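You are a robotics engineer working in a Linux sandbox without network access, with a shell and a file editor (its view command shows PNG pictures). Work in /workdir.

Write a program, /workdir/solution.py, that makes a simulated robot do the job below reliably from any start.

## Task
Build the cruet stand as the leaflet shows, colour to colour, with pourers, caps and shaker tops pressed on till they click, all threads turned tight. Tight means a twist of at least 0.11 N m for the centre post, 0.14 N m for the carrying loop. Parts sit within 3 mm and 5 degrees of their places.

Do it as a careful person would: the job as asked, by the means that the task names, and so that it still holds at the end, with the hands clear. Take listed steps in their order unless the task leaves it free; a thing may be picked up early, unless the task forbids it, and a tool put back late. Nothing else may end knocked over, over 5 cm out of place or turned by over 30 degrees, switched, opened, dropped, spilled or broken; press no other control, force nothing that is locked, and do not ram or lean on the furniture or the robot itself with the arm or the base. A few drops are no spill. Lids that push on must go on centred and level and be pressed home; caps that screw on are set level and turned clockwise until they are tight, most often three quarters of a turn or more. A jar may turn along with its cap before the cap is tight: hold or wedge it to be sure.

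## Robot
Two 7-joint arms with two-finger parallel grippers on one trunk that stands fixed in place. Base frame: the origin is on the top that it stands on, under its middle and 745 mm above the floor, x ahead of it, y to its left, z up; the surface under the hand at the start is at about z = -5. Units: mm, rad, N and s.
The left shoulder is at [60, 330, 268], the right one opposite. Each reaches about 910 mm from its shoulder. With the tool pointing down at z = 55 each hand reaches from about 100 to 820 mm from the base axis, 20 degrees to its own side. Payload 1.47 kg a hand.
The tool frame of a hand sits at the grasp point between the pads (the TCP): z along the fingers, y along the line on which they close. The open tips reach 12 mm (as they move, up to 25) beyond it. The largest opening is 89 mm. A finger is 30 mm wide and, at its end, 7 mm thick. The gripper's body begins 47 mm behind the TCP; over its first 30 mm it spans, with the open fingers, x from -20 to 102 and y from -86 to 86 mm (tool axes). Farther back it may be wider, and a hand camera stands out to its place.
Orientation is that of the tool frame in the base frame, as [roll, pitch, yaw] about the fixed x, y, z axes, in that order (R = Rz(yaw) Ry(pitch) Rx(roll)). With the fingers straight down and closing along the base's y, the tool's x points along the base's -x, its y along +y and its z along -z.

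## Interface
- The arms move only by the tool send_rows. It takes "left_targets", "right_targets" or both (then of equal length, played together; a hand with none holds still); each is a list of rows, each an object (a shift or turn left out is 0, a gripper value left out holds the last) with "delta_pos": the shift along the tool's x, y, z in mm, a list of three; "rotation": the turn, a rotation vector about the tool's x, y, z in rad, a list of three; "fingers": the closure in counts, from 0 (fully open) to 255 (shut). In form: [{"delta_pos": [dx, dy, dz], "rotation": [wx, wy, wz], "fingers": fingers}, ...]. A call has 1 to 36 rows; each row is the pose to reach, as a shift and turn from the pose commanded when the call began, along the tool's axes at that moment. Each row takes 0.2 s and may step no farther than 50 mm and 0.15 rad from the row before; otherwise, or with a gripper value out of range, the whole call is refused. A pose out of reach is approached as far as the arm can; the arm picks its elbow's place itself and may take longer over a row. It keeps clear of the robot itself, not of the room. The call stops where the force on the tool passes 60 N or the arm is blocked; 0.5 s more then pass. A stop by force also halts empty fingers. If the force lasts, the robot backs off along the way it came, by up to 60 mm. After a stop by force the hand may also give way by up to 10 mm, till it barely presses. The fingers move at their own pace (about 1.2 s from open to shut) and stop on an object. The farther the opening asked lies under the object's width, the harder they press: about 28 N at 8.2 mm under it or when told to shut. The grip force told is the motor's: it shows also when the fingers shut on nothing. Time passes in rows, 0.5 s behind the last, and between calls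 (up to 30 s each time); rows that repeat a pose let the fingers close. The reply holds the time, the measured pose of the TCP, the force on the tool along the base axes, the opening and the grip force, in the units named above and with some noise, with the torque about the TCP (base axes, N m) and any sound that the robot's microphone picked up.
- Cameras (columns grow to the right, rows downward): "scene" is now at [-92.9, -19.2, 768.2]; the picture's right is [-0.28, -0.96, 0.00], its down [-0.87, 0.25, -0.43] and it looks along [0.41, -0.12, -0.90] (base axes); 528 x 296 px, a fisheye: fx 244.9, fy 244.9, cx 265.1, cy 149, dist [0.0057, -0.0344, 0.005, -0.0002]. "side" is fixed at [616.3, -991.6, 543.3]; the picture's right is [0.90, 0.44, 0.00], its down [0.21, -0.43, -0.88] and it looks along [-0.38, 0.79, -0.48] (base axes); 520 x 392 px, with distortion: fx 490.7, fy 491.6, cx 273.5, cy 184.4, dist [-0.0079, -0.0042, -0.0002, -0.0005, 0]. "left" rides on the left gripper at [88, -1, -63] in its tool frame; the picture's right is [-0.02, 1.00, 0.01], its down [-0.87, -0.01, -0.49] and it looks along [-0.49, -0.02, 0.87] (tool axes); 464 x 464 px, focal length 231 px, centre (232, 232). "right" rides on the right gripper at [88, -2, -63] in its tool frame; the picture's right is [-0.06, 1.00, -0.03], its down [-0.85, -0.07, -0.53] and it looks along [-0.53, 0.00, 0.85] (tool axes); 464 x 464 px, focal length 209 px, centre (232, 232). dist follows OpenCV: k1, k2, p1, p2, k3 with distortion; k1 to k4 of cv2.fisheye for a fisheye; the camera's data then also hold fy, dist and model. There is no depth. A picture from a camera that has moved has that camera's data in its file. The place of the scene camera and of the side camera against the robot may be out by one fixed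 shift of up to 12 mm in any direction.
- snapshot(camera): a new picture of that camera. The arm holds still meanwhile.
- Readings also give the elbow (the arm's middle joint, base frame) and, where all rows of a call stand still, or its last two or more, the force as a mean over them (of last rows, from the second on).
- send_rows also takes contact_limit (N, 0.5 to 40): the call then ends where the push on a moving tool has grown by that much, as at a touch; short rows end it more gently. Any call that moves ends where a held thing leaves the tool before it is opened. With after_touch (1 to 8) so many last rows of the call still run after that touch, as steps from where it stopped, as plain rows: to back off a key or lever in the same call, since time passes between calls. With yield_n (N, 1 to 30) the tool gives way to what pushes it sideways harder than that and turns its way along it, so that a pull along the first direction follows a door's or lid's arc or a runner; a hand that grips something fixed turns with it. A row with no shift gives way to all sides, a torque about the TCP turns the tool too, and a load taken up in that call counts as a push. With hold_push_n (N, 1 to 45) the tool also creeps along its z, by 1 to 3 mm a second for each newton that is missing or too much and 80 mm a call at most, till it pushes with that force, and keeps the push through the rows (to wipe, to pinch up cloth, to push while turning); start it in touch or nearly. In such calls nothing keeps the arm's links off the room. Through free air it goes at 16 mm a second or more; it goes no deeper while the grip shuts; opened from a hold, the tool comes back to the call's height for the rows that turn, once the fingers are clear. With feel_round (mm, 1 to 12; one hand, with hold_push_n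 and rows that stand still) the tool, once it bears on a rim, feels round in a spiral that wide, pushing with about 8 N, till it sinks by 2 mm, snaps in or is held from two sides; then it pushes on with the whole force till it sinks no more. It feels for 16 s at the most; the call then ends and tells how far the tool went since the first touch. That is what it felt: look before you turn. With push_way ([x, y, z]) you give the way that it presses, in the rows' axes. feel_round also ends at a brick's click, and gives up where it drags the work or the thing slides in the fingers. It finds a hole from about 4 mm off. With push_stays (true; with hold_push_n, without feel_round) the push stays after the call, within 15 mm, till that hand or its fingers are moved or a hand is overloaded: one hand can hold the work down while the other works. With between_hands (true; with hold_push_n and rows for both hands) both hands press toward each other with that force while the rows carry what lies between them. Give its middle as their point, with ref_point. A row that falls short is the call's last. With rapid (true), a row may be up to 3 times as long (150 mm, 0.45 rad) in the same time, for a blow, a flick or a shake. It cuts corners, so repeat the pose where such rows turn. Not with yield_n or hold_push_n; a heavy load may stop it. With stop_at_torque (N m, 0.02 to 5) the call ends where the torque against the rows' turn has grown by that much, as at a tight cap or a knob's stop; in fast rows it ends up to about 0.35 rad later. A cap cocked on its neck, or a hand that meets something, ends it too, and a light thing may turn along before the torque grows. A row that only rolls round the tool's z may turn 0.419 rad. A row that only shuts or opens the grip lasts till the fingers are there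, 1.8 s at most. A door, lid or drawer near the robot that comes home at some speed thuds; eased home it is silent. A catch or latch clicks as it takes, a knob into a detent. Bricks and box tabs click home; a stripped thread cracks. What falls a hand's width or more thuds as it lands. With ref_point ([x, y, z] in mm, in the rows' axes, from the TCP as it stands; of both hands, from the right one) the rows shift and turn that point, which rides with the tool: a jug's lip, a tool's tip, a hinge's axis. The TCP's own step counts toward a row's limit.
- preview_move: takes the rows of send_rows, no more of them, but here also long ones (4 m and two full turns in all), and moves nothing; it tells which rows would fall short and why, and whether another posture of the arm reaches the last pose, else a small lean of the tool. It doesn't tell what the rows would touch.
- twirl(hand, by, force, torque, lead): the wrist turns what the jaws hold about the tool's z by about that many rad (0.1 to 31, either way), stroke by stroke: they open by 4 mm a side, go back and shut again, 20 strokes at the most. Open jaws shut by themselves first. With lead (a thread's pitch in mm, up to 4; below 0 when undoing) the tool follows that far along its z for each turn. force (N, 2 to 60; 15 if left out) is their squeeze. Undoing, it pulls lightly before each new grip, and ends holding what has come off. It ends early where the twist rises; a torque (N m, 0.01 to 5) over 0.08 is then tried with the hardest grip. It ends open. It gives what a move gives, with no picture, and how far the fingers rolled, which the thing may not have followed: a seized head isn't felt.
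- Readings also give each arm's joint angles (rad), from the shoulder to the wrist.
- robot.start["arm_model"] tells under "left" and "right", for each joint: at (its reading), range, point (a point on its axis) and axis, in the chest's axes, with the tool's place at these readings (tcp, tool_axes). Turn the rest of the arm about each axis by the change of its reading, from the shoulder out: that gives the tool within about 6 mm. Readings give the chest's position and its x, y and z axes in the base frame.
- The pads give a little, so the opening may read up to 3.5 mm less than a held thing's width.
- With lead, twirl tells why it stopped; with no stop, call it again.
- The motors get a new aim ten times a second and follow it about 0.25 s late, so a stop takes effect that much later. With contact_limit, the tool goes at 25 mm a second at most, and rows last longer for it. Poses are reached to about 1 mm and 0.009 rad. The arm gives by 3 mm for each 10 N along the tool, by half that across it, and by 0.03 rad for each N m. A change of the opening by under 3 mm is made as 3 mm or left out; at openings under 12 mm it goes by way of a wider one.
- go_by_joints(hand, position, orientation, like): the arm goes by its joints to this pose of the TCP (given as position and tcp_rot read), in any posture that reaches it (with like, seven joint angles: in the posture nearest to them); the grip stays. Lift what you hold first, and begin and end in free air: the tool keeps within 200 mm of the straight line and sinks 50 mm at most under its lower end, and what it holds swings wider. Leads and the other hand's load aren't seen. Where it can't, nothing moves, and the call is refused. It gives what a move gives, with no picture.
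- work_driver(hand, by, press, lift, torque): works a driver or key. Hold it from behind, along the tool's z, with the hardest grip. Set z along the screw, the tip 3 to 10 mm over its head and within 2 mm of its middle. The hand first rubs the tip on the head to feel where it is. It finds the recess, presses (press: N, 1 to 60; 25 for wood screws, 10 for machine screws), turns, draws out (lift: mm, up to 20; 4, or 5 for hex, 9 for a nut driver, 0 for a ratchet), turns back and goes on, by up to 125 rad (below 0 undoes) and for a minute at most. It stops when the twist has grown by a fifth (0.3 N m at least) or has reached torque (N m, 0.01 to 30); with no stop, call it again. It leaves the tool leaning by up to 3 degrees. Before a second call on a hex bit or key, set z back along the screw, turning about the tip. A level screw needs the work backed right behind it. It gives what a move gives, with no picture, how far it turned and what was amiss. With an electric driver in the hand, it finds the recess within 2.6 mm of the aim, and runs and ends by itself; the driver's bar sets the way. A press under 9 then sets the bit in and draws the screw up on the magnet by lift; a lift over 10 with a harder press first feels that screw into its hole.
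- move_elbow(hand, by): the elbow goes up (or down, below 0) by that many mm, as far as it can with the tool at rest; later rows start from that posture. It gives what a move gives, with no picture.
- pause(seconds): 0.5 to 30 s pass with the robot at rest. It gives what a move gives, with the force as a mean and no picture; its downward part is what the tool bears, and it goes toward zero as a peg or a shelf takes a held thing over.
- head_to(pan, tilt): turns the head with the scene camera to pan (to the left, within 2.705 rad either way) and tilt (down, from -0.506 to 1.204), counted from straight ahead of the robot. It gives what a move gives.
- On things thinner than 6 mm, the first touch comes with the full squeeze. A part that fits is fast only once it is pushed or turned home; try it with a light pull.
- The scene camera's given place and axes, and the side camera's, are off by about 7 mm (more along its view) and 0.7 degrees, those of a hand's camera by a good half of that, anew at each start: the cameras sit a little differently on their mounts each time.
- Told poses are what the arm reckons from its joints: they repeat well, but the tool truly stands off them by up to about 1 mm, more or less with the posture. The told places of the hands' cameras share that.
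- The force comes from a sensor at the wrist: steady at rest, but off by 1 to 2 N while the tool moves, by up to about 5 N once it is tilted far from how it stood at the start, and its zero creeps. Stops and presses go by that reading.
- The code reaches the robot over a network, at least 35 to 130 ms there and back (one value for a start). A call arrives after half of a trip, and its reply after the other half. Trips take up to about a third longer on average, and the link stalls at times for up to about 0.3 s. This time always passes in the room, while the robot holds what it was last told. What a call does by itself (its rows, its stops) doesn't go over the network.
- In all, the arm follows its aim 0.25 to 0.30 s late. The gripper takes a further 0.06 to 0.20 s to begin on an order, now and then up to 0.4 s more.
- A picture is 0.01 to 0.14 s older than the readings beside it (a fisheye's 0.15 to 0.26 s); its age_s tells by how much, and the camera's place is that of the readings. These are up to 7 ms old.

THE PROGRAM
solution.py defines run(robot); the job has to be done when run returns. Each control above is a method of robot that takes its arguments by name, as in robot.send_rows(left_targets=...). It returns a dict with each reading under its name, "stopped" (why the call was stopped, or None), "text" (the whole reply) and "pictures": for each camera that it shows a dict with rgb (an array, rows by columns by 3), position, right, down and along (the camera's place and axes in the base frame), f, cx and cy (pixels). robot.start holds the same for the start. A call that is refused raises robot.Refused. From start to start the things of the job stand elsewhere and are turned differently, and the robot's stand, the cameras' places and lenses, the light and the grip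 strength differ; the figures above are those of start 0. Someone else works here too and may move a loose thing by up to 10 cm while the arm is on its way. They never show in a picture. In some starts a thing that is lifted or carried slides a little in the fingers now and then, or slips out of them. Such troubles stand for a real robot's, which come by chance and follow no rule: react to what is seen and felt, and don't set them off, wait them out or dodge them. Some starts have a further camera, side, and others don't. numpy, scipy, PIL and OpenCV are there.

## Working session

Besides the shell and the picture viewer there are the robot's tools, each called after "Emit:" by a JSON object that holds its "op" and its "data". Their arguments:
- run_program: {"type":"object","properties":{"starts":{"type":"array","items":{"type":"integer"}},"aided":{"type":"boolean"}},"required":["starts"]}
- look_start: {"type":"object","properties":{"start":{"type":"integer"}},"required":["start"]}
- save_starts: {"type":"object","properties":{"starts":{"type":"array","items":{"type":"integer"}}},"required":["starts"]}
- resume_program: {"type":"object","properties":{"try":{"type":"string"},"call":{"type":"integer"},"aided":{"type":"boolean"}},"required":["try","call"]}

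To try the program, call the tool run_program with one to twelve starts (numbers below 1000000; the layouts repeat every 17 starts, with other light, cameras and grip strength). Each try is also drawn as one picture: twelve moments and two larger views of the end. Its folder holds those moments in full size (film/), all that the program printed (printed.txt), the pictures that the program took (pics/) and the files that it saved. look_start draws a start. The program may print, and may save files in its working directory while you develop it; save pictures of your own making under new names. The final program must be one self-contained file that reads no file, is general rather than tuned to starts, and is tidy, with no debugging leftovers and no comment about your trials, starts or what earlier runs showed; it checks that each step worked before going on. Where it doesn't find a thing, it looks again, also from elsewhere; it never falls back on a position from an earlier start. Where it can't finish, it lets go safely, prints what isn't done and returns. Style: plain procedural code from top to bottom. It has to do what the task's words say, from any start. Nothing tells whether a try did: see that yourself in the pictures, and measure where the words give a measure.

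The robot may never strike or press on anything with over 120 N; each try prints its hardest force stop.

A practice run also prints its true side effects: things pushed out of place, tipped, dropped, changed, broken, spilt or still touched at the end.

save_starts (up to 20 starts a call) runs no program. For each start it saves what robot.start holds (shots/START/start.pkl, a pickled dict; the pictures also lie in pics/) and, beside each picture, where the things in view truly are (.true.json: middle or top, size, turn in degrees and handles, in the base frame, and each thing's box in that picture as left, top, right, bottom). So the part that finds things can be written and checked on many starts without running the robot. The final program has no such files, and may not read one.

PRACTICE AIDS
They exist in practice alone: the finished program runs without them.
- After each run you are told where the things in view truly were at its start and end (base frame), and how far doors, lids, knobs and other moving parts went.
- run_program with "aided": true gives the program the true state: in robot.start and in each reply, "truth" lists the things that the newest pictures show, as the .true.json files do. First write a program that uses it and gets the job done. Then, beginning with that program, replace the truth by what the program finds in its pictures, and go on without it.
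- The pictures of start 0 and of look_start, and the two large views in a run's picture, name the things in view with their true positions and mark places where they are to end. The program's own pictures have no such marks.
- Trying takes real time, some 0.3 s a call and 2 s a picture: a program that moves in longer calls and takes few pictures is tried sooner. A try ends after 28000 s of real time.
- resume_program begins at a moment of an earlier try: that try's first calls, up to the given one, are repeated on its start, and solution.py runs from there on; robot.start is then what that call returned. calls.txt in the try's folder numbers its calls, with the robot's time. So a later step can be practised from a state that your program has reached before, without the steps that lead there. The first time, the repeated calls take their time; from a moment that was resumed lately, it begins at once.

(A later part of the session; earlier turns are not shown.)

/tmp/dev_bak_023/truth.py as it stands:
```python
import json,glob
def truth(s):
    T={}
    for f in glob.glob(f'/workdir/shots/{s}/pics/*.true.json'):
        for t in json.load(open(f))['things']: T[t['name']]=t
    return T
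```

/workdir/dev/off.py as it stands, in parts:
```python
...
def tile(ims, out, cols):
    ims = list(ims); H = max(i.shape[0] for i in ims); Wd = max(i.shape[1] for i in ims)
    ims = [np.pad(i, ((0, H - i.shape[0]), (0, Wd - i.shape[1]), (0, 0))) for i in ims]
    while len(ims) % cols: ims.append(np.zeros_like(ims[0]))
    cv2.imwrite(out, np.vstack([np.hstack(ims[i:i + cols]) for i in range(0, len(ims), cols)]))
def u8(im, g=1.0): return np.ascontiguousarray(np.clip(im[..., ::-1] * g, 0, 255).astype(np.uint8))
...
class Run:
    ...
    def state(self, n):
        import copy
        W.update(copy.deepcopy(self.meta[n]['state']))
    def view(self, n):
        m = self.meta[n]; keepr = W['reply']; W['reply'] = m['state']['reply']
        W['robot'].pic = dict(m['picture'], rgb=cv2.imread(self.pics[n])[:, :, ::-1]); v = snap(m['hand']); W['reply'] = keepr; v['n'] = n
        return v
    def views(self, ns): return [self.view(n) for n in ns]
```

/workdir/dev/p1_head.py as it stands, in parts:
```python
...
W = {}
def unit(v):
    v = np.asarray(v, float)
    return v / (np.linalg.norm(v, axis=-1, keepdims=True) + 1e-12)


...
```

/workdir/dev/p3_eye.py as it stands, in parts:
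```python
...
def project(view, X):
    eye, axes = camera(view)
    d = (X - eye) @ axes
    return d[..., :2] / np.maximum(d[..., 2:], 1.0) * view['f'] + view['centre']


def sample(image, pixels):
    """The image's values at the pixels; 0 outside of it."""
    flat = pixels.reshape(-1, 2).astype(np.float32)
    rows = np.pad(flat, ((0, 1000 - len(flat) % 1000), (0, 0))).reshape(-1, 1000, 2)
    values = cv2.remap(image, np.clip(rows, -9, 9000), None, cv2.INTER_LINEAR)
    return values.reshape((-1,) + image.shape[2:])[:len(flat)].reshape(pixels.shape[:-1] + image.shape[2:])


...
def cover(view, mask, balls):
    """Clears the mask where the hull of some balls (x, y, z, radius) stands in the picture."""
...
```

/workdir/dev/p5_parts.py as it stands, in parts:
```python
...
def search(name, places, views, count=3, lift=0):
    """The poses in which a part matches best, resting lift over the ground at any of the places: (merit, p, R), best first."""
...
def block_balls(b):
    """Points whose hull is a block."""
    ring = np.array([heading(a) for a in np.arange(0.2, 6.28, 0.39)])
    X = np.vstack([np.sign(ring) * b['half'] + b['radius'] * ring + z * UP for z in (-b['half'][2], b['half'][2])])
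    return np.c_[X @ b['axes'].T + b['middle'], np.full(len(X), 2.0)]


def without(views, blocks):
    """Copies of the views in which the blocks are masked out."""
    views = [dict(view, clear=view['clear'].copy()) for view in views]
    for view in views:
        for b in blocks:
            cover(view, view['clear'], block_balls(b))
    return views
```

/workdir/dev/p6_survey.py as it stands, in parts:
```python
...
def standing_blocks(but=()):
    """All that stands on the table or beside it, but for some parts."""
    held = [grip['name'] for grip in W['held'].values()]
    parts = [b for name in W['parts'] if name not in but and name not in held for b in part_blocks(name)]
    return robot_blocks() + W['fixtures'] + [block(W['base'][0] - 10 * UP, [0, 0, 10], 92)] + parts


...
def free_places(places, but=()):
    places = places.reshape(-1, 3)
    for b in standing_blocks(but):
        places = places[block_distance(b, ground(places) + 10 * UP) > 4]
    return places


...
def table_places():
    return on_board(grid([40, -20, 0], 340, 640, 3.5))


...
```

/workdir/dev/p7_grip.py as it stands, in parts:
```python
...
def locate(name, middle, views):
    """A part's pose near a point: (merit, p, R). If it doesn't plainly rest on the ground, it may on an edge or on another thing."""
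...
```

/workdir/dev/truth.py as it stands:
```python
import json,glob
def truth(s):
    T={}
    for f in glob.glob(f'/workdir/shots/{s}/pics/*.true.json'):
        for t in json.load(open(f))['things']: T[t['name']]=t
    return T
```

```bash
cd /workdir/dev; cat p8_job.py p9_run.py; cat ls1 ed.py
```

```text
# ---------------------------------------------------------------- the stand

# For each kind: the height of its seat over the wells' rims; and, over that seat, the height to which it is
# carried, the one at which it meets a rim if it is off centre, and the most at which it rests once it is in.
SEATS = dict(post=(-4.6, 30, 12, 8), plate=(30.2, 124, 108, 9), sleeve=(41.2, 114, 97, 9), loop=(130.3, 26, 8.5, 7.5),
             cruet=(-4.6, 115, 38, 2.5), shaker=(-4.6, 115, 38, 2.5), pourer=(87.4, 28, 14, 9), cap=(107.4, 34, 19, 14), top=(66.5, 45, 7, 5.5))


def carrier_of(name):
    """The bottle on which a small part belongs."""
    return colour_of(name) + (' shaker' if kind_of(name) == 'top' else ' cruet')


def seat_of(name):
    kind, (p, R) = kind_of(name), W['base']
    height = p[2] + SEATS[kind][0]
    if kind in SMALL and carrier_of(name) in W['mounted']:
        bottle = W['parts'][carrier_of(name)]
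        p = bottle['p'] + KINDS[kind_of(carrier_of(name))]['height'] * bottle['R'][:, 2]
    elif kind in BOTTLES + SMALL:
        p = p + R @ WELLS[colour_of(name)]
    return np.r_[p[:2], height]


def refit(name, p, R, views, reach, twist=0.0):
    """Finds an upright thing again near a pose, at the same height: (merit, p, R)."""
    kind = kind_of(name)
    axes = [turn(UP, yaw) @ R for yaw in np.arange(-twist, twist + 0.01, 0.04)]
    _, p, R = best_poses(name, grid(p + KINDS[kind]['middle'] * R[:, 2], reach, reach, 1.5).reshape(-1, 3), axes, views, 1)[0]
    p, R, _ = fit(KINDS[kind]['shape'], p, R, views, [3, 3, 0.3, 1e-4, 1e-4, 0.1], 0.1 if name == 'base' else 1.0)
    return merit(name, p, R, views), p, R


def move_stand(before, after):
    """Lets the base and all that it bears follow one of its parts from one pose to another."""
    R = after[1] @ before[1].T
    shift = after[0] - R @ before[0]
    W['base'] = (R @ W['base'][0] + shift, R @ W['base'][1])
    for name in W['mounted']:
        W['parts'][name] = dict(p=R @ W['parts'][name]['p'] + shift, R=R @ W['parts'][name]['R'])


def find_stand(views):
    """Corrects the stand's pose, and the plate's turn on it."""
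    views = without(views, [b for name in W['mounted'] if name != 'plate' for b in part_blocks(name)])
    laden = any(kind_of(name) in BOTTLES for name in W['mounted'])
    if not laden:
        score, p, R = refit('base', *W['base'], views, 9, 0.4)
        if score < 0.4:
            _, rough_p, rough_R = find_base(views)
            score, p, R = max((score, p, R), refit('base', np.r_[rough_p[:2], p[2]], rough_R, views, 9, 0.2), key=lambda f: f[0])
        log('base', score, p - W['base'][0], np.degrees(bearing(R[:, 0])))  # DEV
        if score > 0.25:
            move_stand(W['base'], (np.r_[p[:2], W['base'][0][2]], R))
    if 'plate' in W['mounted']:
        plate = W['parts']['plate']
        score, p, R = refit('plate', plate['p'], plate['R'], views, 6, 0.12 if laden else 0.52)
        if score < 0.3:
            score, p, R = max((score, p, R), refit('plate', plate['p'], plate['R'], views, 24, 0.4), key=lambda f: f[0])
        log('plate', score, p - W['base'][0], np.degrees(bearing(R[:, 0])))  # DEV
        if score > 0.25:
            if laden:
                move_stand((plate['p'], plate['R']), (np.r_[p[:2], plate['p'][2]], R))
            W['parts']['plate'] = dict(p=p, R=R)


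def look_at_stand(hand, name):
    """Two views of a part's seat, by which the stand's pose is corrected."""
    kind = kind_of(name)
    target = np.r_[seat_of(name)[:2], W['base'][0][2] + min(SEATS[kind][0] + KINDS[kind]['middle'], 90)]
    in_line = [other for other in W['mounted'] if np.linalg.norm((seat_of(other) - target)[:2]) < 10]
    views = look_round(hand, target, 170 if kind in SMALL else 200, 2, in_line)
    find_stand(views)
    return views


def inspect(hand, name):
    """Tells whether a mounted part sits in its place. One that doesn't, at a second look either, no longer counts as mounted."""
    kind = kind_of(name)
    for eye in (hand, other_hand(hand)):
        views = look_at_stand(eye, name)
        _, p, R = refit(name, seat_of(name), turn(UP, bearing(W['parts'][name]['R'][:, 0])), views, 3, 1.6 * (name == 'loop'))
        p, R, _ = fit(KINDS[kind]['shape'], p, R, views, [3, 3, 3, 0.004, 0.004, 0.2])
        score, off = outline_merit(kind, p, R, views), p - seat_of(name)
        log('INSPECT', name, score, off, np.degrees(np.arccos(R[2, 2])), [v['n'] for v in views])  # DEV
        if score > 0.22 and np.hypot(*off[:2]) < 4 and abs(off[2]) < (7 if name in TWISTS else 3.6):
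            W['parts'][name] = dict(p=p, R=R)
            return True
    W['mounted'].remove(name)
    W['done'] = [other for other in W['done'] if other != name]
    return False


# ---------------------------------------------------------------- setting, pressing and turning

# Where a part is tried in turn, in steps from its seat along the pads and across them.
POKES = [(0, 0), (-1, 0), (1, 0), (0, 1), (0, -1), (-2, 0), (2, 0), (-1, -1), (1, 1), (-1, 1), (1, -1), (-3, 0), (3, 0)]


def ring_offset(name):
    """How far the plate's ring stands off the well of a bottle."""
    plate, seat = W['parts']['plate'], seat_of(name)
    return min(((plate['p'] + plate['R'] @ at - seat) * [1, 1, 0] for at in WELLS.values()), key=np.linalg.norm)


def set_in(hand, p, R):
    """Lowers the held part onto its seat; where it meets a rim, it tries again a little to the side."""
    name = W['held'][hand]['name']
    _, rise, entry, rest = SEATS[kind_of(name)]
    at, axes = tool_for(hand, p, R)
    across = unit(axes[:, 1] * [1, 1, 0])
    lead_in, pokes = (ring_offset(name), POKES[:5] + POKES[:1]) if kind_of(name) in BOTTLES else (np.zeros(3), POKES)
    if name == 'loop':
        # It sinks onto its stud by so little that the stud's top is felt first, beside the hole.
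        beside = at - 7 * unit(axes[:, 2] * [1, 1, 0] + 0.01 * np.cross(across, UP))
        slide(hand, beside + (entry + 8) * UP, axes, step=12)
        rest = min(feel_to(hand, beside - 6 * UP, axes, 4, 3.0) - 7, entry + 5)
        log('NOTE stud', round(rest + 1, 1))  # DEV
        slide(hand, beside + (max(rest, entry) + 6) * UP, axes, step=12)
    for k, (x, y) in enumerate(pokes):
        aim = at + 2.2 * (x * np.cross(across, UP) + y * across)
        slide(hand, np.r_[(aim + lead_in)[:2], W['aim'][hand][0][2]], axes)
        if np.linalg.norm(lead_in) > 1 and feel_to(hand, aim + lead_in + 22 * UP, axes, 4, 4.0) < 2:
            feel_to(hand, aim + 12 * UP, axes, 4, 3.0)
        height = feel_to(hand, aim - 6 * UP, axes, 4, 3.0) - 6
        log('poke', x, y, height, lead_in)  # DEV
        # A bottle that rests a little high wherever it is tried has slid in the fingers.
        if not holds(hand) or -5 < height < (9 if k and not (x or y) else rest):
            return holds(hand)
        if not -5 < height < entry + 10:
            break
        slide(hand, np.r_[W['aim'][hand][0][:2], at[2] + max(height, entry) + 5], axes, step=12)
    slide(hand, np.r_[W['aim'][hand][0][:2], at[2] + max(height + 5, rise)], axes, step=12)
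    return False


def reach_for(hands, name, at, R, cost, width):
    """Brings an empty hand to 35 mm before the best of some tool poses at a part. Gives the hand and that pose."""
    p = np.stack([at - 35 * R[:, :, 2], at], 1)
    cost = cost + gap_cost(*path_gaps(p, R, width, obstacles([name])))
    cost[path_gaps(p, R, width, part_blocks(name))[1] < 3] = np.inf
    for hand in hands:
        q, total = reach_cost(hand, p, R, cost, 48, joints(hand))
        for k in np.argsort(total)[:min(3, np.isfinite(total).sum())]:
            set_opening(hand, width)
            if park(other_hand(hand)) and travel(hand, q[k]):
                return hand, at[k], R[k]
    return None, None, None


# For each small part: the height at which the finger tips press it, and their opening as they come down.
PRESSES = dict(pourer=(20, 13), cap=(23, 0), top=(13, 0))


def push_home(hand, most, lowest):
    """Pushes down, harder and harder and giving way to the side, till a click is heard or the tool gets too low; then eases off."""
    idle = force(hand)
    for _ in range(24):
        push = force(hand) - idle
        if W['clicked'] or push[2] > most or tool_pose(hand)[0][2] < lowest:
            break
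        if slide(hand, W['aim'][hand][0] + np.clip(0.25 * push, -1.5, 1.5) * [1, 1, 0] - 2 * UP, step=4)['stopped']:
            break
    slide(hand, tool_pose(hand)[0], step=6)


def press_on(hand, name):
    """Presses a part home. Where the grip can't give enough force, the finger tips press on its middle."""
    if hand in W['held']:
        push_home(hand, 46, (tool_pose(hand)[0] + seat_of(name) - held_pose(hand)[0])[2] - 2.5)
        let_go(hand)
    if W['clicked']:
        return True
    height, width = PRESSES[kind_of(name)]
    tilts = np.repeat([0, -0.12, -0.25], 24)
    R = np.array([tool_axes(k * np.pi / 12, tilt) for k, tilt in enumerate(tilts)])
    at = seat_of(name) + height * UP - tip_reach(width) * R[:, :, 2] - 10 * (tilts < 0)[:, None] * R[:, :, 0]
    hand, at, R = reach_for((hand, other_hand(hand)), name, at, R, -12 * tilts, width)
    if not hand:
        return False
    if 0.5 < feel_to(hand, at - 5 * UP, R, 4, 3.0) < 20:
        log('press touch', tool_pose(hand)[0] - at)  # DEV
        set_opening(hand, 0)
        push_home(hand, 50, at[2] - 5)
    set_opening(hand, 1.7 * width)
    slide(hand, W['aim'][hand][0] + 55 * UP, R, step=15)
    return W['clicked']


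# For each thread: the twist to which it is turned (N m), well over the one that counts as tight.
TWISTS = dict(post=0.19, loop=0.22)


def twist(hand, angle, step, push, **options):
    """Turns the tool clockwise about the upright, pushing down so that the base doesn't turn along. True if the torque stopped it."""
    down, count = -W['aim'][hand][1][2], int(np.ceil(angle / step))
    rows = [dict(rotation=(down * angle * (k + 1) / count).tolist()) for k in range(count)]
    reply = W['robot'].send_rows(**{hand + '_targets': rows}, hold_push_n=push, push_way=down.tolist(), **options)
    return 'torque' in (take_reply(hand, reply, None)['stopped'] or '')


def run_down(hand, name, width):
    """Spins a thread down from above, with a new grip after each half turn, till it binds."""
    q, (p, R) = joints(hand), tool_pose(hand)
    clockwise = np.sign(forward(hand, q)[3][0, 6] @ -UP)
    for _ in range(dict(post=11, loop=18)[name]):
        set_opening(hand, width)
        roll = (clockwise * q[6] + bearing(R[:, 0]) - bearing(tool_pose(hand)[1][:, 0]) + 2.8) % np.pi - 2.8
        axes = tool_axes(bearing(R[:, 0]) + clockwise * q[6] - roll)
        if not swing_to(hand, inverse(hand, p, axes, np.r_[q[:6], clockwise * roll], 5)[0][0]):
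            break
        set_opening(hand, 0)
        if opening(hand) < 2:
            break
        gripped_at = tool_pose(hand)[0]
        if twist(hand, min(2.6 - roll, np.pi), 0.16, 6, stop_at_torque=0.06):
            return True
        # A hand that is off the thread's axis is drawn toward that axis as it turns.
        p = p + np.clip((tool_pose(hand)[0] - gripped_at) / 2, -1.5, 1.5) * [1, 1, 0]
    return False


def tighten(hand, name, ahead):
    """Grips a part whose axis lies ahead of the TCP, and turns it on in small steps till it is tight."""
    def felt():
        return W['reply'][hand + '_wrist_torque'][2] - ahead / 1000 * np.cross(tool_pose(hand)[1][:, 2], force(hand))[2]

    twists = [felt()]
    set_opening(hand, 0)
    for k in range(14 if opening(hand) > 2 else 0):
        twist(hand, 0.05, 0.025, 12 + k, ref_point=[0, 0, ahead])
        twists.append(felt())
        log('twist', twists[-1] - twists[0])  # DEV
        if np.mean(twists[-2:]) - twists[0] > TWISTS[name]:
            return True
    return False


def screw_on(hand, name):
    """Screws the post or the loop down and tight. The post is too thin above to take the last twist, so that is given low down."""
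    width, height = dict(post=(30, 108), loop=(53, 47))[name]
    part = W['parts'][name]
    if name == 'post' and hand in W['held'] and tool_pose(hand)[1][2, 2] < -0.999:
        del W['held'][hand]
    else:
        if hand in W['held']:
            let_go(hand)
            W['parts'][name] = part
        yaws = bearing(part['R'][:, 1]) + np.arange(0, 6.28, KINDS[name].get('period', np.pi / 4))
        R = np.array([tool_axes(yaw) for yaw in yaws])
        hand, at, R = reach_for((hand, other_hand(hand)), name, np.tile(part['p'] + height * UP, (len(R), 1)), R, 0 * yaws, width)
        if not hand:
            return False
        if feel_to(hand, at, R, 5) > 4:
            draw_off(hand, width, 70)
            return False
    tight = run_down(hand, name, width)
    set_opening(hand, width)
    tight = tight and (name == 'post' or tighten(hand, name, 0))
    draw_off(hand, width, 70)
    if tight and name == 'post':
        R = np.array([tool_axes(k * np.pi / 12, tilt) for tilt in (-0.62, -0.7) for k in range(24)])
        hand, at, R = reach_for((hand, other_hand(hand)), name, seat_of(name) + 22 * UP - 16 * R[:, :, 2], R, np.zeros(48), 32)
        if not hand:
            return False
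        tight = feel_to(hand, at, R, 5) < 4 and tighten(hand, name, 16)
        draw_off(hand, 32, 40)
    return tight
# ---------------------------------------------------------------- the job

def seat_goals(name):
    return upright_goals(seat_of(name), np.pi / 3 if name == 'plate' else np.pi / 12, W['base'][1])


def move_aside(hand, name, most):
    """Moves a part to a free spot. False if there is no grip for that which costs less than most."""
    for rest in (0, 1):
        spare = spare_goals(name, seat_goals(name), SEATS[kind_of(name)][1], rest)
        plan = spare and plan_grip(name, hand, spare, 30, True)
        if plan and plan['cost'] < most:
            if take(name, plan):
                put_down(plan['hand'], spare)
            return True
    return False


def pick(name):
    """Measures a part and takes it; gives the hand. If it lies awkwardly, it is only moved, or else a part that hems it in."""
    goals, rise = seat_goals(name), SEATS[kind_of(name)][1]
    known = name in W['parts'] and 'lost' not in W['parts'][name]
    hand = known and plan_grip(name, nearer_hand(middle_of(name)), goals, rise)['hand']
    if not (hand and measure(hand, name)):
        if not find_again(name):
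            return None
        hand = nearer_hand(middle_of(name))
    plan = plan_grip(name, hand, goals, rise)
    if plan['cost'] > 10 and move_aside(hand, name, plan['cost'] - 4):
        return None
    if np.isfinite(plan['cost']):
        return plan['hand'] if take(name, plan) else None
    loose = sorted((np.linalg.norm(middle_of(other) - middle_of(name)), other) for other in W['parts'] if other not in W['mounted'])
    for distance, other in loose[1:4]:
        if distance < 160 and measure(hand, other) and move_aside(hand, other, np.inf):
            break
    return None


def place(hand, name):
    """Sets the held part on its seat and keeps hold of it. If it doesn't go there, it is laid aside."""
    goals, rise = seat_goals(name), SEATS[kind_of(name)][1]
    goal = bring(hand, goals, rise)
    if goal:
        check_grip(hand)
    if goal and set_in(hand, *goal):
        p, R = held_pose(hand)
        W['parts'][name] = dict(p=np.r_[seat_of(name)[:2], p[2]], R=R)
        W['mounted'].append(name)
        return True
    put_down(hand, spare_goals(name, goals, rise) if holds(hand) else [])
    if goal:
        look_at_stand(hand, name)
    return False


def mount(name):
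    """One try at a part: sets it in its place unless it is there, fastens it, and looks at the outcome."""
    kind, hand = kind_of(name), nearer_hand(W['base'][0])
    W['clicked'] = False
    if name not in W['mounted']:
        hand = pick(name)
        if not (hand and place(hand, name)):
            return
    fast = True
    if name in TWISTS:
        fast = screw_on(hand, name)
    elif kind in SMALL:
        fast = press_on(hand, name)
    elif hand in W['held']:
        let_go(hand)
    if inspect(hand, name) and fast:
        W['done'].append(name)


def needed_for(name):
    """The parts that have to be done before a part can go on."""
    if kind_of(name) == 'cap':
        return [colour_of(name) + ' pourer']
    return [carrier_of(name)] if kind_of(name) in SMALL else PARTS[:min(PARTS.index(name), 4)]


def run(robot):
    begin(robot)
    if survey():
        for name in PARTS:
            for _ in range(8):
                if name not in W['done'] and all(other in W['done'] for other in needed_for(name)):
                    log('==', name, _)  # DEV
                    mount(name)
    for hand in HANDS:
        park(hand)
    undone = [name for name in PARTS if name not in W['done']]
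    print('Not done: ' + ', '.join(undone) if undone else 'The cruet stand is built.')
#!/usr/bin/env python
# ls1 DIR: one line per attempt
import sys,re,glob
for d in sys.argv[1:]:
    d=glob.glob('/workdir/runs/'+d)[0]; print('#',d.split('/')[-1]); out=''
    for l in open(d+'/log.txt'):
        t=l[1:l.index(' ')].split('.')[0] if l.startswith('[') else ''; b=l[l.find(']')+2:].strip(); b=re.sub(r'\s+',' ',b).replace('[ ','[')
        if b.startswith('=='): print(out); out=t+' '+b[3:]+':'
        elif b.startswith('measured'): out+=' M'+re.search(r' 0\.0 (\S+)',b)[1]
        elif b.startswith('grip'): g=re.search(r'\((.*?)\)',b); last=g and g[1].replace("'",'').replace(', ',',').replace('left','L').replace('right','R')
        elif b.startswith('still'): out+=' <%s> S'%last+b.split()[-1]
        elif b.startswith('in hand'): out+=' H'+'/'.join(b.split()[-2:])
        elif b.startswith('poke'): out+=' p%.0f'%float(b.split()[3])
        elif b.startswith('twist'): out+=' t'+b.split()[1][1:]
        elif b.startswith('INSPECT'): out+=' I'+re.search(r' (-?\d\.\d+ \[.*?\])',b)[1]
        elif b.startswith('again'): out+=' A'
        elif b.startswith('no route'): out+=' NOROUTE'
        elif b.startswith('refused'): out+=' REFUSED'
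        elif b.startswith('press touch'): out+=' PRESS'
        elif b.startswith('NOTE'): out+=' {'+b[5:]+'}'
        elif b.startswith('. '):
            if 'heard' in b: out+=' *'+re.search(r'heard: (\w+)',b)[1]
            if 'out of reach' in b: out+=' REACH'
            m=re.search(r'stopped[^:]*: (.{0,28})',b)
            if m and 'the force on the tool chang' not in m[1]: out+=' STOP('+m[1]+')'
    print(out)
def sub(f, pairs):
    s=open(f).read()
    for a,b in pairs:
        if isinstance(a,tuple):
            i=s.index(a[0]); j=s.index(a[1],i) if a[1] else len(s); s=s[:i]+b+s[j:]
        else:
            assert s.count(a)==1,(f,a,s.count(a)); s=s.replace(a,b)
    open(f,'w').write(s)
```

```bash
cd /workdir; ls runs | tail -30; grep -a -E "black pourer|pale" runs/021_start33/log.txt runs/026*/log.txt runs/014_start16/log.txt | head -30; cat dev/e16.py; cat dev/off.py; cat dev/ov.py
```

```text
016_start0
017_start0
018_start0
019_start0
020_start0
021_start18
021_start19
021_start21
021_start22
021_start24
021_start25
021_start27
021_start28
021_start29
021_start33
022_start25
023_start35
023_start36
023_start38
023_start39
023_start40
023_start43
024_start35
025_start41
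025_start42
025_start44
025_start45
025_start46
025_start47
026_start16
runs/021_start33/log.txt:[65.3 56] pale [ -86.  -622.    -6.6] [  26.  -558.    -6.6]
runs/021_start33/log.txt:[65.3 129] found black pourer 0.2 [  -5.43 -269.77   11.76] [ 0.95 -0.32  0.  ] [np.float64(0.2), np.float64(0.15)]
runs/021_start33/log.txt:[176.8 256] measured black pourer 0.13 0.07 0.23 [   8.84 -280.86   11.21] [0.92 0.29 0.25] [13.95 -1.87  3.17] [45, 46]
runs/021_start33/log.txt:[193.3 267] again black pourer [   8.76 -274.65   -0.41] 0.26 [ 119.56 -272.18   11.89]
runs/021_start33/log.txt:[201.0 275] measured black pourer 0.09 0.06 0.2 [  93.03 -271.13   -2.74] [-0.23 -0.06  0.97] [-15.13   2.64  -0.05] [50, 51]
runs/021_start33/log.txt:[201.0 275] again black pourer [   8.76 -274.65   -0.41] 0.16 [ 110.08 -359.1    11.89]
runs/021_start33/log.txt:[213.6 285] again black pourer [  85.79 -183.42    7.58] 0.25 [ 119.98 -280.56   11.89]
runs/021_start33/log.txt:[220.1 290] measured black pourer 0.12 0.16 0.23 [ 115.56 -272.     11.14] [-0.99  0.12 -0.06] [-6.1   3.17 -1.66] [55, 56]
runs/021_start33/log.txt:[220.1 290] again black pourer [  85.79 -183.42    7.58] 0.16 [  97.79 -270.42   -0.41]
runs/021_start33/log.txt:[229.5 297] again black pourer [  63.73 -402.31    7.58] 0.14 [   6.73 -387.31   11.89]
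runs/021_start33/log.txt:[229.5 297] again black pourer [  63.73 -402.31    7.58] 0.11 [ 177.73 -438.31    7.59]
runs/021_start33/log.txt:[237.8 305] again black pourer [ 304.68 -205.47    7.59] 0.23 [ 127.68 -280.47   -0.41]
runs/021_start33/log.txt:[243.2 309] measured black pourer 0.13 0.12 0.19 [ 127.74 -257.26   11.72] [ 0.05 -1.   -0.07] [ 0.87  8.27 -3.89] [63, 64]
runs/021_start33/log.txt:[243.2 309] again black pourer [ 304.68 -205.47    7.59] 0.15 [469.68 -28.47   7.59]
runs/021_start33/log.txt:[251.7 316] again black pourer [ 282.63 -424.36    7.6 ] 0.13 [ 400.78 -578.33   19.89]
runs/021_start33/log.txt:[251.7 316] again black pourer [ 282.63 -424.36    7.6 ] 0.13 [ 144.63 -523.36    7.59]
runs/021_start33/log.txt:[265.1 327] again black pourer [107.84  35.48   7.57] 0.16 [224.84  20.48   7.59]
runs/021_start33/log.txt:[265.1 327] again black pourer [107.84  35.48   7.57] 0.13 [224.84  83.48   7.59]
runs/021_start33/log.txt:[276.0 335] again black pourer [  41.68 -621.2     7.59] 0.15 [ 207.87 -674.06   11.89]
runs/021_start33/log.txt:[276.0 335] again black pourer [  41.68 -621.2     7.59] 0.14 [ 164.68 -507.2     7.59]
runs/021_start33/log.txt:[288.2 345] again black pourer [326.74  13.42   7.59] 0.18 [224.74  28.42   7.59]
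runs/021_start33/log.txt:[288.2 345] again black pourer [326.74  13.42   7.59] 0.11 [230.74  85.42   7.59]
runs/021_start33/log.txt:[299.2 355] again black pourer [ 260.57 -643.26    7.61] 0.16 [ 190.89 -693.8    11.89]
runs/021_start33/log.txt:[299.2 355] again black pourer [ 260.57 -643.26    7.61] 0.13 [ 246.73 -710.22   11.89]
runs/021_start33/log.txt:[313.1 365] again black pourer [ 523.57 -227.53    7.61] 0.18 [ 631.57 -308.53   -0.41]
runs/021_start33/log.txt:[313.1 365] again black pourer [ 523.57 -227.53    7.61] 0.08 [ 620.39 -306.66   11.89]
runs/021_start33/log.txt:[320.9 371] again black pourer [ 501.52 -446.42    7.62] 0.16 [ 471.52 -515.42    7.59]
runs/021_start33/log.txt:[320.9 371] again black pourer [ 501.52 -446.42    7.62] 0.12 [ 480.31 -422.95   19.89]
runs/021_start33/log.txt:[330.7 379] again black pourer [129.9  254.37   7.57] 0.25 [128.14 365.32  11.89]
runs/021_start33/log.txt:[337.4 383] measured black pourer 0.12 0.11 0.16 [146.96 329.66  11.89] [-0.77  0.63 -0.12] [  8.55 -11.27  -1.84] [89, 90]
def run(robot):
    begin(robot)
    hand='right'; set_opening(hand,0)
    for x,y in ((215,-745),(215,-690),(150,-660)):
        p=np.array([x,y,110.]); R=tool_axes(0)
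        q=inverse(hand,p,R,EASY_POSTURE+[-1.2,0,0,0,0,0,0],30,relax=20)[0][0]
        swing_to(hand,q); feel_to(hand,p-110*UP,R,3); print(x,y,tool_pose(hand)[0][2]-tip_reach(0)); slide(hand,p,R)
# offline harness: loads the program's parts and replays saved pictures
import pickle, glob, os, sys, time
os.chdir('/workdir/dev')
for _f in ['p1_head.py', 'p2_arm.py'] + sorted(glob.glob('p[3-9]*.py')):
    exec(compile(open(_f).read(), _f, 'exec'))
from truth import truth
np.set_printoptions(suppress=True, linewidth=220, precision=2)
def log(*a): print(*[round(float(x), 2) if isinstance(x, (float, np.floating)) else x for x in a])
def log_reply(*a): pass
def keep(*a, **k): pass
class Fake:
    def snapshot(self, camera): return {'pictures': {camera: self.pic}}
def boot(s):
    r = Fake(); r.start = pickle.load(open(f'/workdir/shots/{s}/start.pkl', 'rb')); begin(r)
def old_view(f):
    p = pickle.load(open(f, 'rb')); W['robot'].pic = p; rep = dict(W['reply']); W['reply'] = rep
    for h in HANDS:
        if 'q' in p:
            tcp, axes = forward(h, p['q'][h])[:2]
            rep[h + '_joint angles'] = p['q'][h]; rep[h + '_position'] = tcp[0]; rep[h + '_tcp_rot'] = Rot.from_matrix(axes[0]).as_euler('xyz')
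    h = p['cam']
    rep[h + '_position'] = p['tcp']; rep[h + '_tcp_rot'] = Rot.from_matrix(p['R']).as_euler('xyz'); rep[h + '_width'] = p.get('width', 88.8)
    return snap(h)
def tile(ims, out, cols):
    ims = list(ims); H = max(i.shape[0] for i in ims); Wd = max(i.shape[1] for i in ims)
    ims = [np.pad(i, ((0, H - i.shape[0]), (0, Wd - i.shape[1]), (0, 0))) for i in ims]
    while len(ims) % cols: ims.append(np.zeros_like(ims[0]))
    cv2.imwrite(out, np.vstack([np.hstack(ims[i:i + cols]) for i in range(0, len(ims), cols)]))
def u8(im, g=1.0): return np.ascontiguousarray(np.clip(im[..., ::-1] * g, 0, 255).astype(np.uint8))
def overlay(shape, p, R, views, size=240, gain=1.4, margin=1.25):
    ims = []
    for v in views:
        X, T, outer = outline(shape, (camera(v)[0] - p) @ R); px = project(v, X @ R.T + p); c = (px.max(0) + px.min(0)) / 2
        s = size / max(30, np.ptp(px, axis=0).max() * margin)
        M = np.array([[s, 0, size / 2 - c[0] * s], [0, s, size / 2 - c[1] * s]])
        im = cv2.warpAffine(u8(v['rgb'], gain), M, (size, size), flags=cv2.INTER_CUBIC)
        for q, ou in zip(px * s + M[:, 2], outer): cv2.circle(im, tuple(np.round(q * 4).astype(int)), 3, (0, 255, 0) if ou else (255, 0, 255), -1, cv2.LINE_AA, 2)
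        ims.append(np.ascontiguousarray(im[::-1, ::-1]))
    return ims
def cal0():
    W['mount']['right']=np.array([-0.84,2.08,1.18,.9,.16,.23])/[1,1,1,200,200,200];W['mount']['left']=np.array([-2.38,2.57,2.52,2.05,-1.01,-1.03])/[1,1,1,200,200,200]
    W['board']=(np.array([285.7,-157.2,19.9]),turn(UP,np.radians(3.5)))
TN={'post':'centre post','plate':'ring plate','sleeve':'wooden sleeve','loop':'carrying loop','black cruet':'soy cruet','blue cruet':'vinegar cruet','red cruet':'chilli cruet','yellow cruet':'sesame cruet','green shaker':'pepper shaker','orange shaker':'spice shaker'}
def terr(T,name,p,R):
    t=T.get(TN.get(name,name.replace(' cap',' spout cap')))
    return np.nan if t is None else np.linalg.norm((p+KINDS[kind_of(name)]['height']/2*R[:,2]-t['centre'])[:2])
class Run:
    def __init__(self, d):
        self.d = d = d if '/' in d else sorted(glob.glob(f'/workdir/runs/{d}' if '_' in d else f'/workdir/runs/*_start{d}'))[-1]
        self.s = int(d.split('start')[-1].split('_')[0]); self.meta = [None]
        with open(d + '/views.pkl', 'rb') as f:
            while True:
                try: self.meta.append(pickle.load(f))
                except EOFError: break
        pics = sorted(glob.glob(d + '/pics/*_left.png') + glob.glob(d + '/pics/*_right.png'), key=lambda f: int(os.path.basename(f).split('_')[0]))
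        self.pics = [None] + pics[-(len(self.meta) - 1):]
        boot(self.s if os.path.exists(f'/workdir/shots/{self.s}/start.pkl') else 0)
    def state(self, n):
        import copy
        W.update(copy.deepcopy(self.meta[n]['state']))
    def view(self, n):
        m = self.meta[n]; keepr = W['reply']; W['reply'] = m['state']['reply']
        W['robot'].pic = dict(m['picture'], rgb=cv2.imread(self.pics[n])[:, :, ::-1]); v = snap(m['hand']); W['reply'] = keepr; v['n'] = n
        return v
    def views(self, ns): return [self.view(n) for n in ns]
from off import *
# ov.py run cols scale n n n ... : pictures with the outlines of all known parts (state at that snap)
r=Run(sys.argv[1]); cols=int(sys.argv[2]); sc=float(sys.argv[3]); ims=[]
for a in sys.argv[4:]:
    n=int(a.rstrip('x')); r.state(n); v=r.view(n); im=cv2.resize(u8(255*(v['rgb']/255)**0.7),None,fx=sc,fy=sc,interpolation=cv2.INTER_CUBIC)
    things=[(RIMS,*W['base'])] if 'base' in W else []
    held={g['name']:h for h,g in W['held'].items()}
    for name,part in W['parts'].items(): things.append((KINDS[kind_of(name)]['shape'],)+(held_pose(held[name]) if name in held else (part['p'],part['R'])))
    for shape,p,R in things if not a.endswith('x') else []:
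        if (p-camera(v)[0])@camera(v)[1][:,2]<20: continue
        X,T,o=outline(shape,(camera(v)[0]-p)@R)
        for q in (project(v,X@R.T+p)+0.5)*sc-0.5:
            if abs(q).max()<3000: cv2.circle(im,tuple(np.round(q*4).astype(int)),1,(0,255,0),-1,cv2.LINE_8,2)
    im=np.ascontiguousarray(im[::-1,::-1]); cv2.putText(im,str(n),(4,14),0,0.5,(0,255,255),1); ims.append(im)
tile(ims,'/tmp/m.png',cols)
```

```bash
cd /workdir/dev; cat > /tmp/a.py <<'E'
import sys; sys.path.insert(0,'/workdir/dev')
from off import *
r=Run('021_start33'); N=len(r.meta)-1
r.state(N)
X=np.array([188,-684,10.]); ims=[]
for n in range(1,N+1):
    m=r.meta[n]; pos=np.array(m['picture']['position']); al=np.array(m['picture']['along'])
    d=X-pos
    if np.linalg.norm(d)<480 and unit(d)@al>0.65:
        v=r.view(n); px=project(v,X)
        if sample(v['clear'],px[None])[0]>0.5:
            s=np.linalg.norm(d)/v['f']*2.0
            M=np.array([[s,0,100-px[0]*s],[0,s,100-px[1]*s]])
            im=cv2.warpAffine(u8(255*(v['rgb']/255)**0.7),M,(200,200),flags=cv2.INTER_CUBIC)
            sc=locate('black pourer',X,[v])
            print(n,np.linalg.norm(d).round(),unit(-d),sc[0].round(2),sc[1],sc[2][:,2])
            cv2.putText(im,str(n),(4,14),0,0.5,(0,255,255),1); ims.append(im)
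tile(ims,'/tmp/m.png',6)
E
python /tmp/a.py
```

```text
14 361.0 [0.6  0.14 0.79] 0.16 [ 177.52 -662.88   10.21] [ 0.17 -0.98 -0.04]
15 299.0 [-0.22  0.18  0.96] 0.07 [ 195.68 -688.23   -4.36] [ 0.33 -0.19  0.92]
16 429.0 [0.07 0.62 0.79] 0.0 [ 183.66 -687.75   13.29] [0.82 0.56 0.1 ]
26 210.0 [-0.93  0.3   0.23] 0.53 [ 206.05 -674.77   11.49] [-0.85 -0.53 -0.01]
28 339.0 [0.89 0.23 0.4 ] 0.11 [ 193.13 -670.96   10.01] [-0.98 -0.19 -0.07]
31 319.0 [0.7  0.31 0.64] 0.15 [ 181.06 -673.65    0.69] [-0.08 -0.08  0.99]
36 408.0 [0.74 0.49 0.47] 0.21 [ 176.2  -693.17    9.61] [ 0.9   0.44 -0.07]
41 423.0 [0.26 0.91 0.32] 0.36 [ 197.42 -658.74   13.34] [ 0.02 -0.99  0.16]
44 476.0 [0.37 0.83 0.42] 0.3 [ 188.48 -691.21   14.53] [ 0.53  0.85 -0.02]
67 441.0 [0.21 0.88 0.42] 0.39 [ 207.02 -668.85   14.61] [-0.86 -0.51  0.  ]
71 230.0 [-0.28  0.27  0.92] 0.26 [ 206.38 -674.02   12.75] [-0.82 -0.56 -0.07]
72 329.0 [-0.77  0.19  0.6 ] 0.34 [ 215.46 -676.04    2.29] [-0.87 -0.5   0.05]
73 233.0 [-0.62 -0.49  0.6 ] 0.1 [ 168.76 -686.06   36.23] [0.99 0.06 0.13]
77 241.0 [ 0.52 -0.22  0.82] 0.02 [ 187.78 -690.89    3.21] [0.29 0.95 0.08]
78 259.0 [0.28 0.58 0.77] 0.43 [ 203.64 -677.23    8.21] [-0.81 -0.58 -0.02]
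79 191.0 [-0.21 -0.13  0.97] 0.15 [ 190.87 -694.17   13.11] [0.33 0.93 0.14]
98 428.0 [0.85 0.34 0.4 ] 0.08 [ 186.35 -681.14   13.22] [-1.    0.05 -0.02]
100 228.0 [0.86 0.03 0.51] 0.05 [ 186.15 -683.04   10.73] [-0.64 -0.76  0.15]
101 234.0 [ 0.69 -0.53  0.5 ] 0.06 [ 178.69 -669.72    8.06] [0.99 0.09 0.05]
```

View /tmp/m.png

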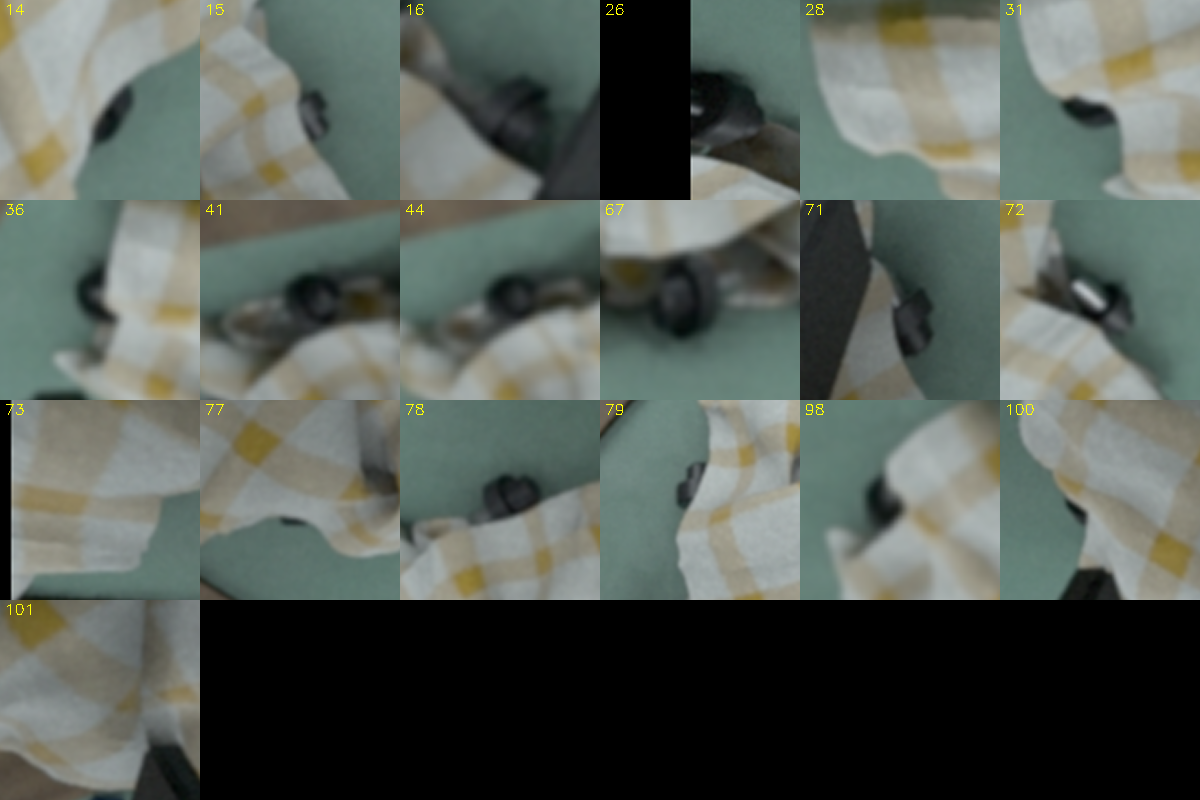

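```bash
cd /workdir/dev; cat > /tmp/a.py <<'E'
import sys; sys.path.insert(0,'/workdir/dev')
from off import *
def unveil(views):
    out=[]
    for v in views:
        rgb=v['rgb']; near=np.ones_like(v['clear'])
        for b in W['fixtures'][3:]:
            cover(v,near,block_balls(dict(b,radius=55)))
        pale=(rgb[...,0]>0.92*rgb[...,1])&(rgb[...,1]>0.55*np.percentile(rgb[...,1][near==0],90) if (near==0).any() else False)&(near==0)
        pale=cv2.morphologyEx(np.uint8(pale),cv2.MORPH_OPEN,np.ones((15,15)))
        out.append(dict(v,clear=v['clear']*(1-pale)))
    return out
X=np.array([194,-681,12.])
for run in ('021_start33','014_start16'):
    r=Run(run); N=len(r.meta)-1
    r.state(N); W['parts'].pop('black pourer',None)
    vs=r.views(range(3,22))
    for f in (lambda v:v, unveil):
        print([(round(float(s),2),p.round()) for s,p,R in search('black pourer',free_places(table_places()),without(f(vs),standing_blocks()),6)])
r=Run('021_start33'); r.state(len(r.meta)-1); ims=[]
for ns in ((71,72),(71,78),(73,77),(77,79),(72,78),(26,78),(71,72,73,77,78,79),(100,101)):
    vs=r.views(ns)
    for f in (lambda v:v, unveil):
        sc=locate('black pourer',X,f(vs)); print(ns,sc[0].round(2),sc[1],sc[2][:,2])
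E
python /tmp/a.py; grep -a -i "soy pourer\|black pourer" /workdir/shots/16/*.true.json /workdir/shots/16/pics/*.true.json | head -3 | cut -c1-300
```

```text
[(0.22, array([ 299., -746.,   -0.])), (0.2, array([ -21., -333.,   12.])), (0.19, array([  -5., -270.,   12.])), (0.17, array([ -10., -359.,   -0.])), (0.16, array([ 309., -751.,   12.])), (0.15, array([ 196., -692.,   12.]))]
[(0.22, array([ 299., -746.,   -0.])), (0.2, array([ -21., -333.,   12.])), (0.19, array([  -5., -270.,   12.])), (0.17, array([ -10., -359.,   -0.])), (0.16, array([ 309., -751.,   12.])), (0.15, array([ 196., -692.,   12.]))]
[(0.19, array([ -18., -315.,   11.])), (0.19, array([ -11., -272.,   11.])), (0.18, array([340., 221.,  19.])), (0.17, array([68., 10., -2.])), (0.17, array([ 201., -678.,   11.])), (0.13, array([133., 375.,  -2.]))]
[(0.19, array([ -18., -315.,   11.])), (0.19, array([ -11., -272.,   11.])), (0.18, array([340., 221.,  19.])), (0.17, array([68., 10., -2.])), (0.17, array([ 201., -678.,   11.])), (0.13, array([133., 375.,  -2.]))]
(71, 72) 0.27 [ 207.33 -674.59    9.65] [-0.83 -0.56 -0.06]
(71, 72) 0.27 [ 207.33 -674.59    9.65] [-0.83 -0.56 -0.06]
(71, 78) 0.35 [ 205.77 -673.75   14.18] [-0.83 -0.55 -0.03]
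(71, 78) 0.35 [ 205.77 -673.75   14.18] [-0.83 -0.55 -0.03]
(73, 77) 0.04 [ 223.24 -668.55   16.23] [-0.98 -0.09 -0.17]
(73, 77) 0.04 [ 223.24 -668.55   16.23] [-0.98 -0.09 -0.17]
(77, 79) 0.08 [ 191.46 -692.45    7.08] [0.2  0.98 0.07]
(77, 79) 0.08 [ 191.46 -692.45    7.08] [0.2  0.98 0.07]
(72, 78) 0.36 [ 205.32 -674.82   11.74] [-0.87 -0.49  0.03]
(72, 78) 0.36 [ 205.32 -674.83   11.73] [-0.87 -0.49  0.03]
(26, 78) 0.48 [ 205.14 -674.63   11.64] [-0.84 -0.55  0.  ]
(26, 78) 0.48 [ 205.14 -674.63   11.64] [-0.84 -0.55  0.  ]
(71, 72, 73, 77, 78, 79) 0.08 [ 205.14 -674.96   11.72] [-0.86 -0.51  0.03]
(71, 72, 73, 77, 78, 79) 0.08 [ 205.14 -674.96   11.72] [-0.86 -0.51  0.03]
(100, 101) 0.02 [ 192.   -656.32   12.66] [ 0.16 -0.98 -0.13]
(100, 101) 0.02 [ 192.   -656.32   12.66] [ 0.16 -0.98 -0.13]grep: /workdir/shots/16/*.true.json: No such file or directory
```

```bash
cd /workdir/dev; sed -i "s/W\['fixtures'\]\[3:\]/W['fixtures'][-1:]/" /tmp/a.py; cat >> /tmp/a.py <<'E'
vs=unveil(r.views((14,15,71,72,73,77,78,79)))
tile([cv2.resize(u8(v['rgb']*(0.4+0.6*v['clear'][...,None])),(300,300)) for v in vs],'/tmp/m.png',4)
E
python /tmp/a.py
```

```text
[(0.22, array([ 299., -746.,   -0.])), (0.2, array([ -21., -333.,   12.])), (0.19, array([  -5., -270.,   12.])), (0.17, array([ -10., -359.,   -0.])), (0.16, array([ 309., -751.,   12.])), (0.15, array([ 196., -692.,   12.]))]
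[(0.27, array([ 195., -681.,   -0.])), (0.22, array([ 298., -746.,   -0.])), (0.2, array([ -21., -333.,   12.])), (0.19, array([  -5., -270.,   12.])), (0.17, array([ -10., -359.,   -0.])), (0.16, array([ 294., -733.,   12.]))]
[(0.19, array([ -18., -315.,   11.])), (0.19, array([ -11., -272.,   11.])), (0.18, array([340., 221.,  19.])), (0.17, array([68., 10., -2.])), (0.17, array([ 201., -678.,   11.])), (0.13, array([133., 375.,  -2.]))]
[(0.29, array([ 201., -678.,   11.])), (0.19, array([ -18., -315.,   11.])), (0.19, array([ -11., -272.,   11.])), (0.18, array([340., 221.,  19.])), (0.17, array([68., 10., -2.])), (0.14, array([ 192., -675.,   -2.]))]
(71, 72) 0.27 [ 207.33 -674.59    9.65] [-0.83 -0.56 -0.06]
(71, 72) 0.29 [ 207.05 -674.42   10.47] [-0.83 -0.55 -0.04]
(71, 78) 0.35 [ 205.77 -673.75   14.18] [-0.83 -0.55 -0.03]
(71, 78) 0.39 [ 205.79 -673.64   14.55] [-0.83 -0.56 -0.04]
(73, 77) 0.04 [ 223.29 -668.6    16.35] [-0.98 -0.09 -0.17]
(73, 77) 0.01 [ 185.54 -692.06    5.12] [0.27 0.95 0.15]
(77, 79) 0.08 [ 191.46 -692.45    7.08] [0.2  0.98 0.07]
(77, 79) 0.0 [ 207.21 -692.42    9.92] [-0.33  0.9  -0.3 ]
(72, 78) 0.36 [ 205.32 -674.82   11.74] [-0.87 -0.49  0.03]
(72, 78) 0.41 [ 205.5  -674.76   12.85] [-0.86 -0.51 -0.01]
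(26, 78) 0.48 [ 205.14 -674.63   11.64] [-0.84 -0.55  0.  ]
(26, 78) 0.52 [ 205.22 -674.63   11.73] [-0.83 -0.55 -0.  ]
(71, 72, 73, 77, 78, 79) 0.08 [ 205.13 -674.91   11.74] [-0.86 -0.51  0.03]
(71, 72, 73, 77, 78, 79) 0.32 [ 205.46 -674.74   12.3 ] [-0.85 -0.53  0.01]
(100, 101) 0.02 [ 192.   -656.32   12.66] [ 0.16 -0.98 -0.13]
(100, 101) 0.0 [ 186.14 -693.47    8.88] [-0.13  0.99  0.08]
```

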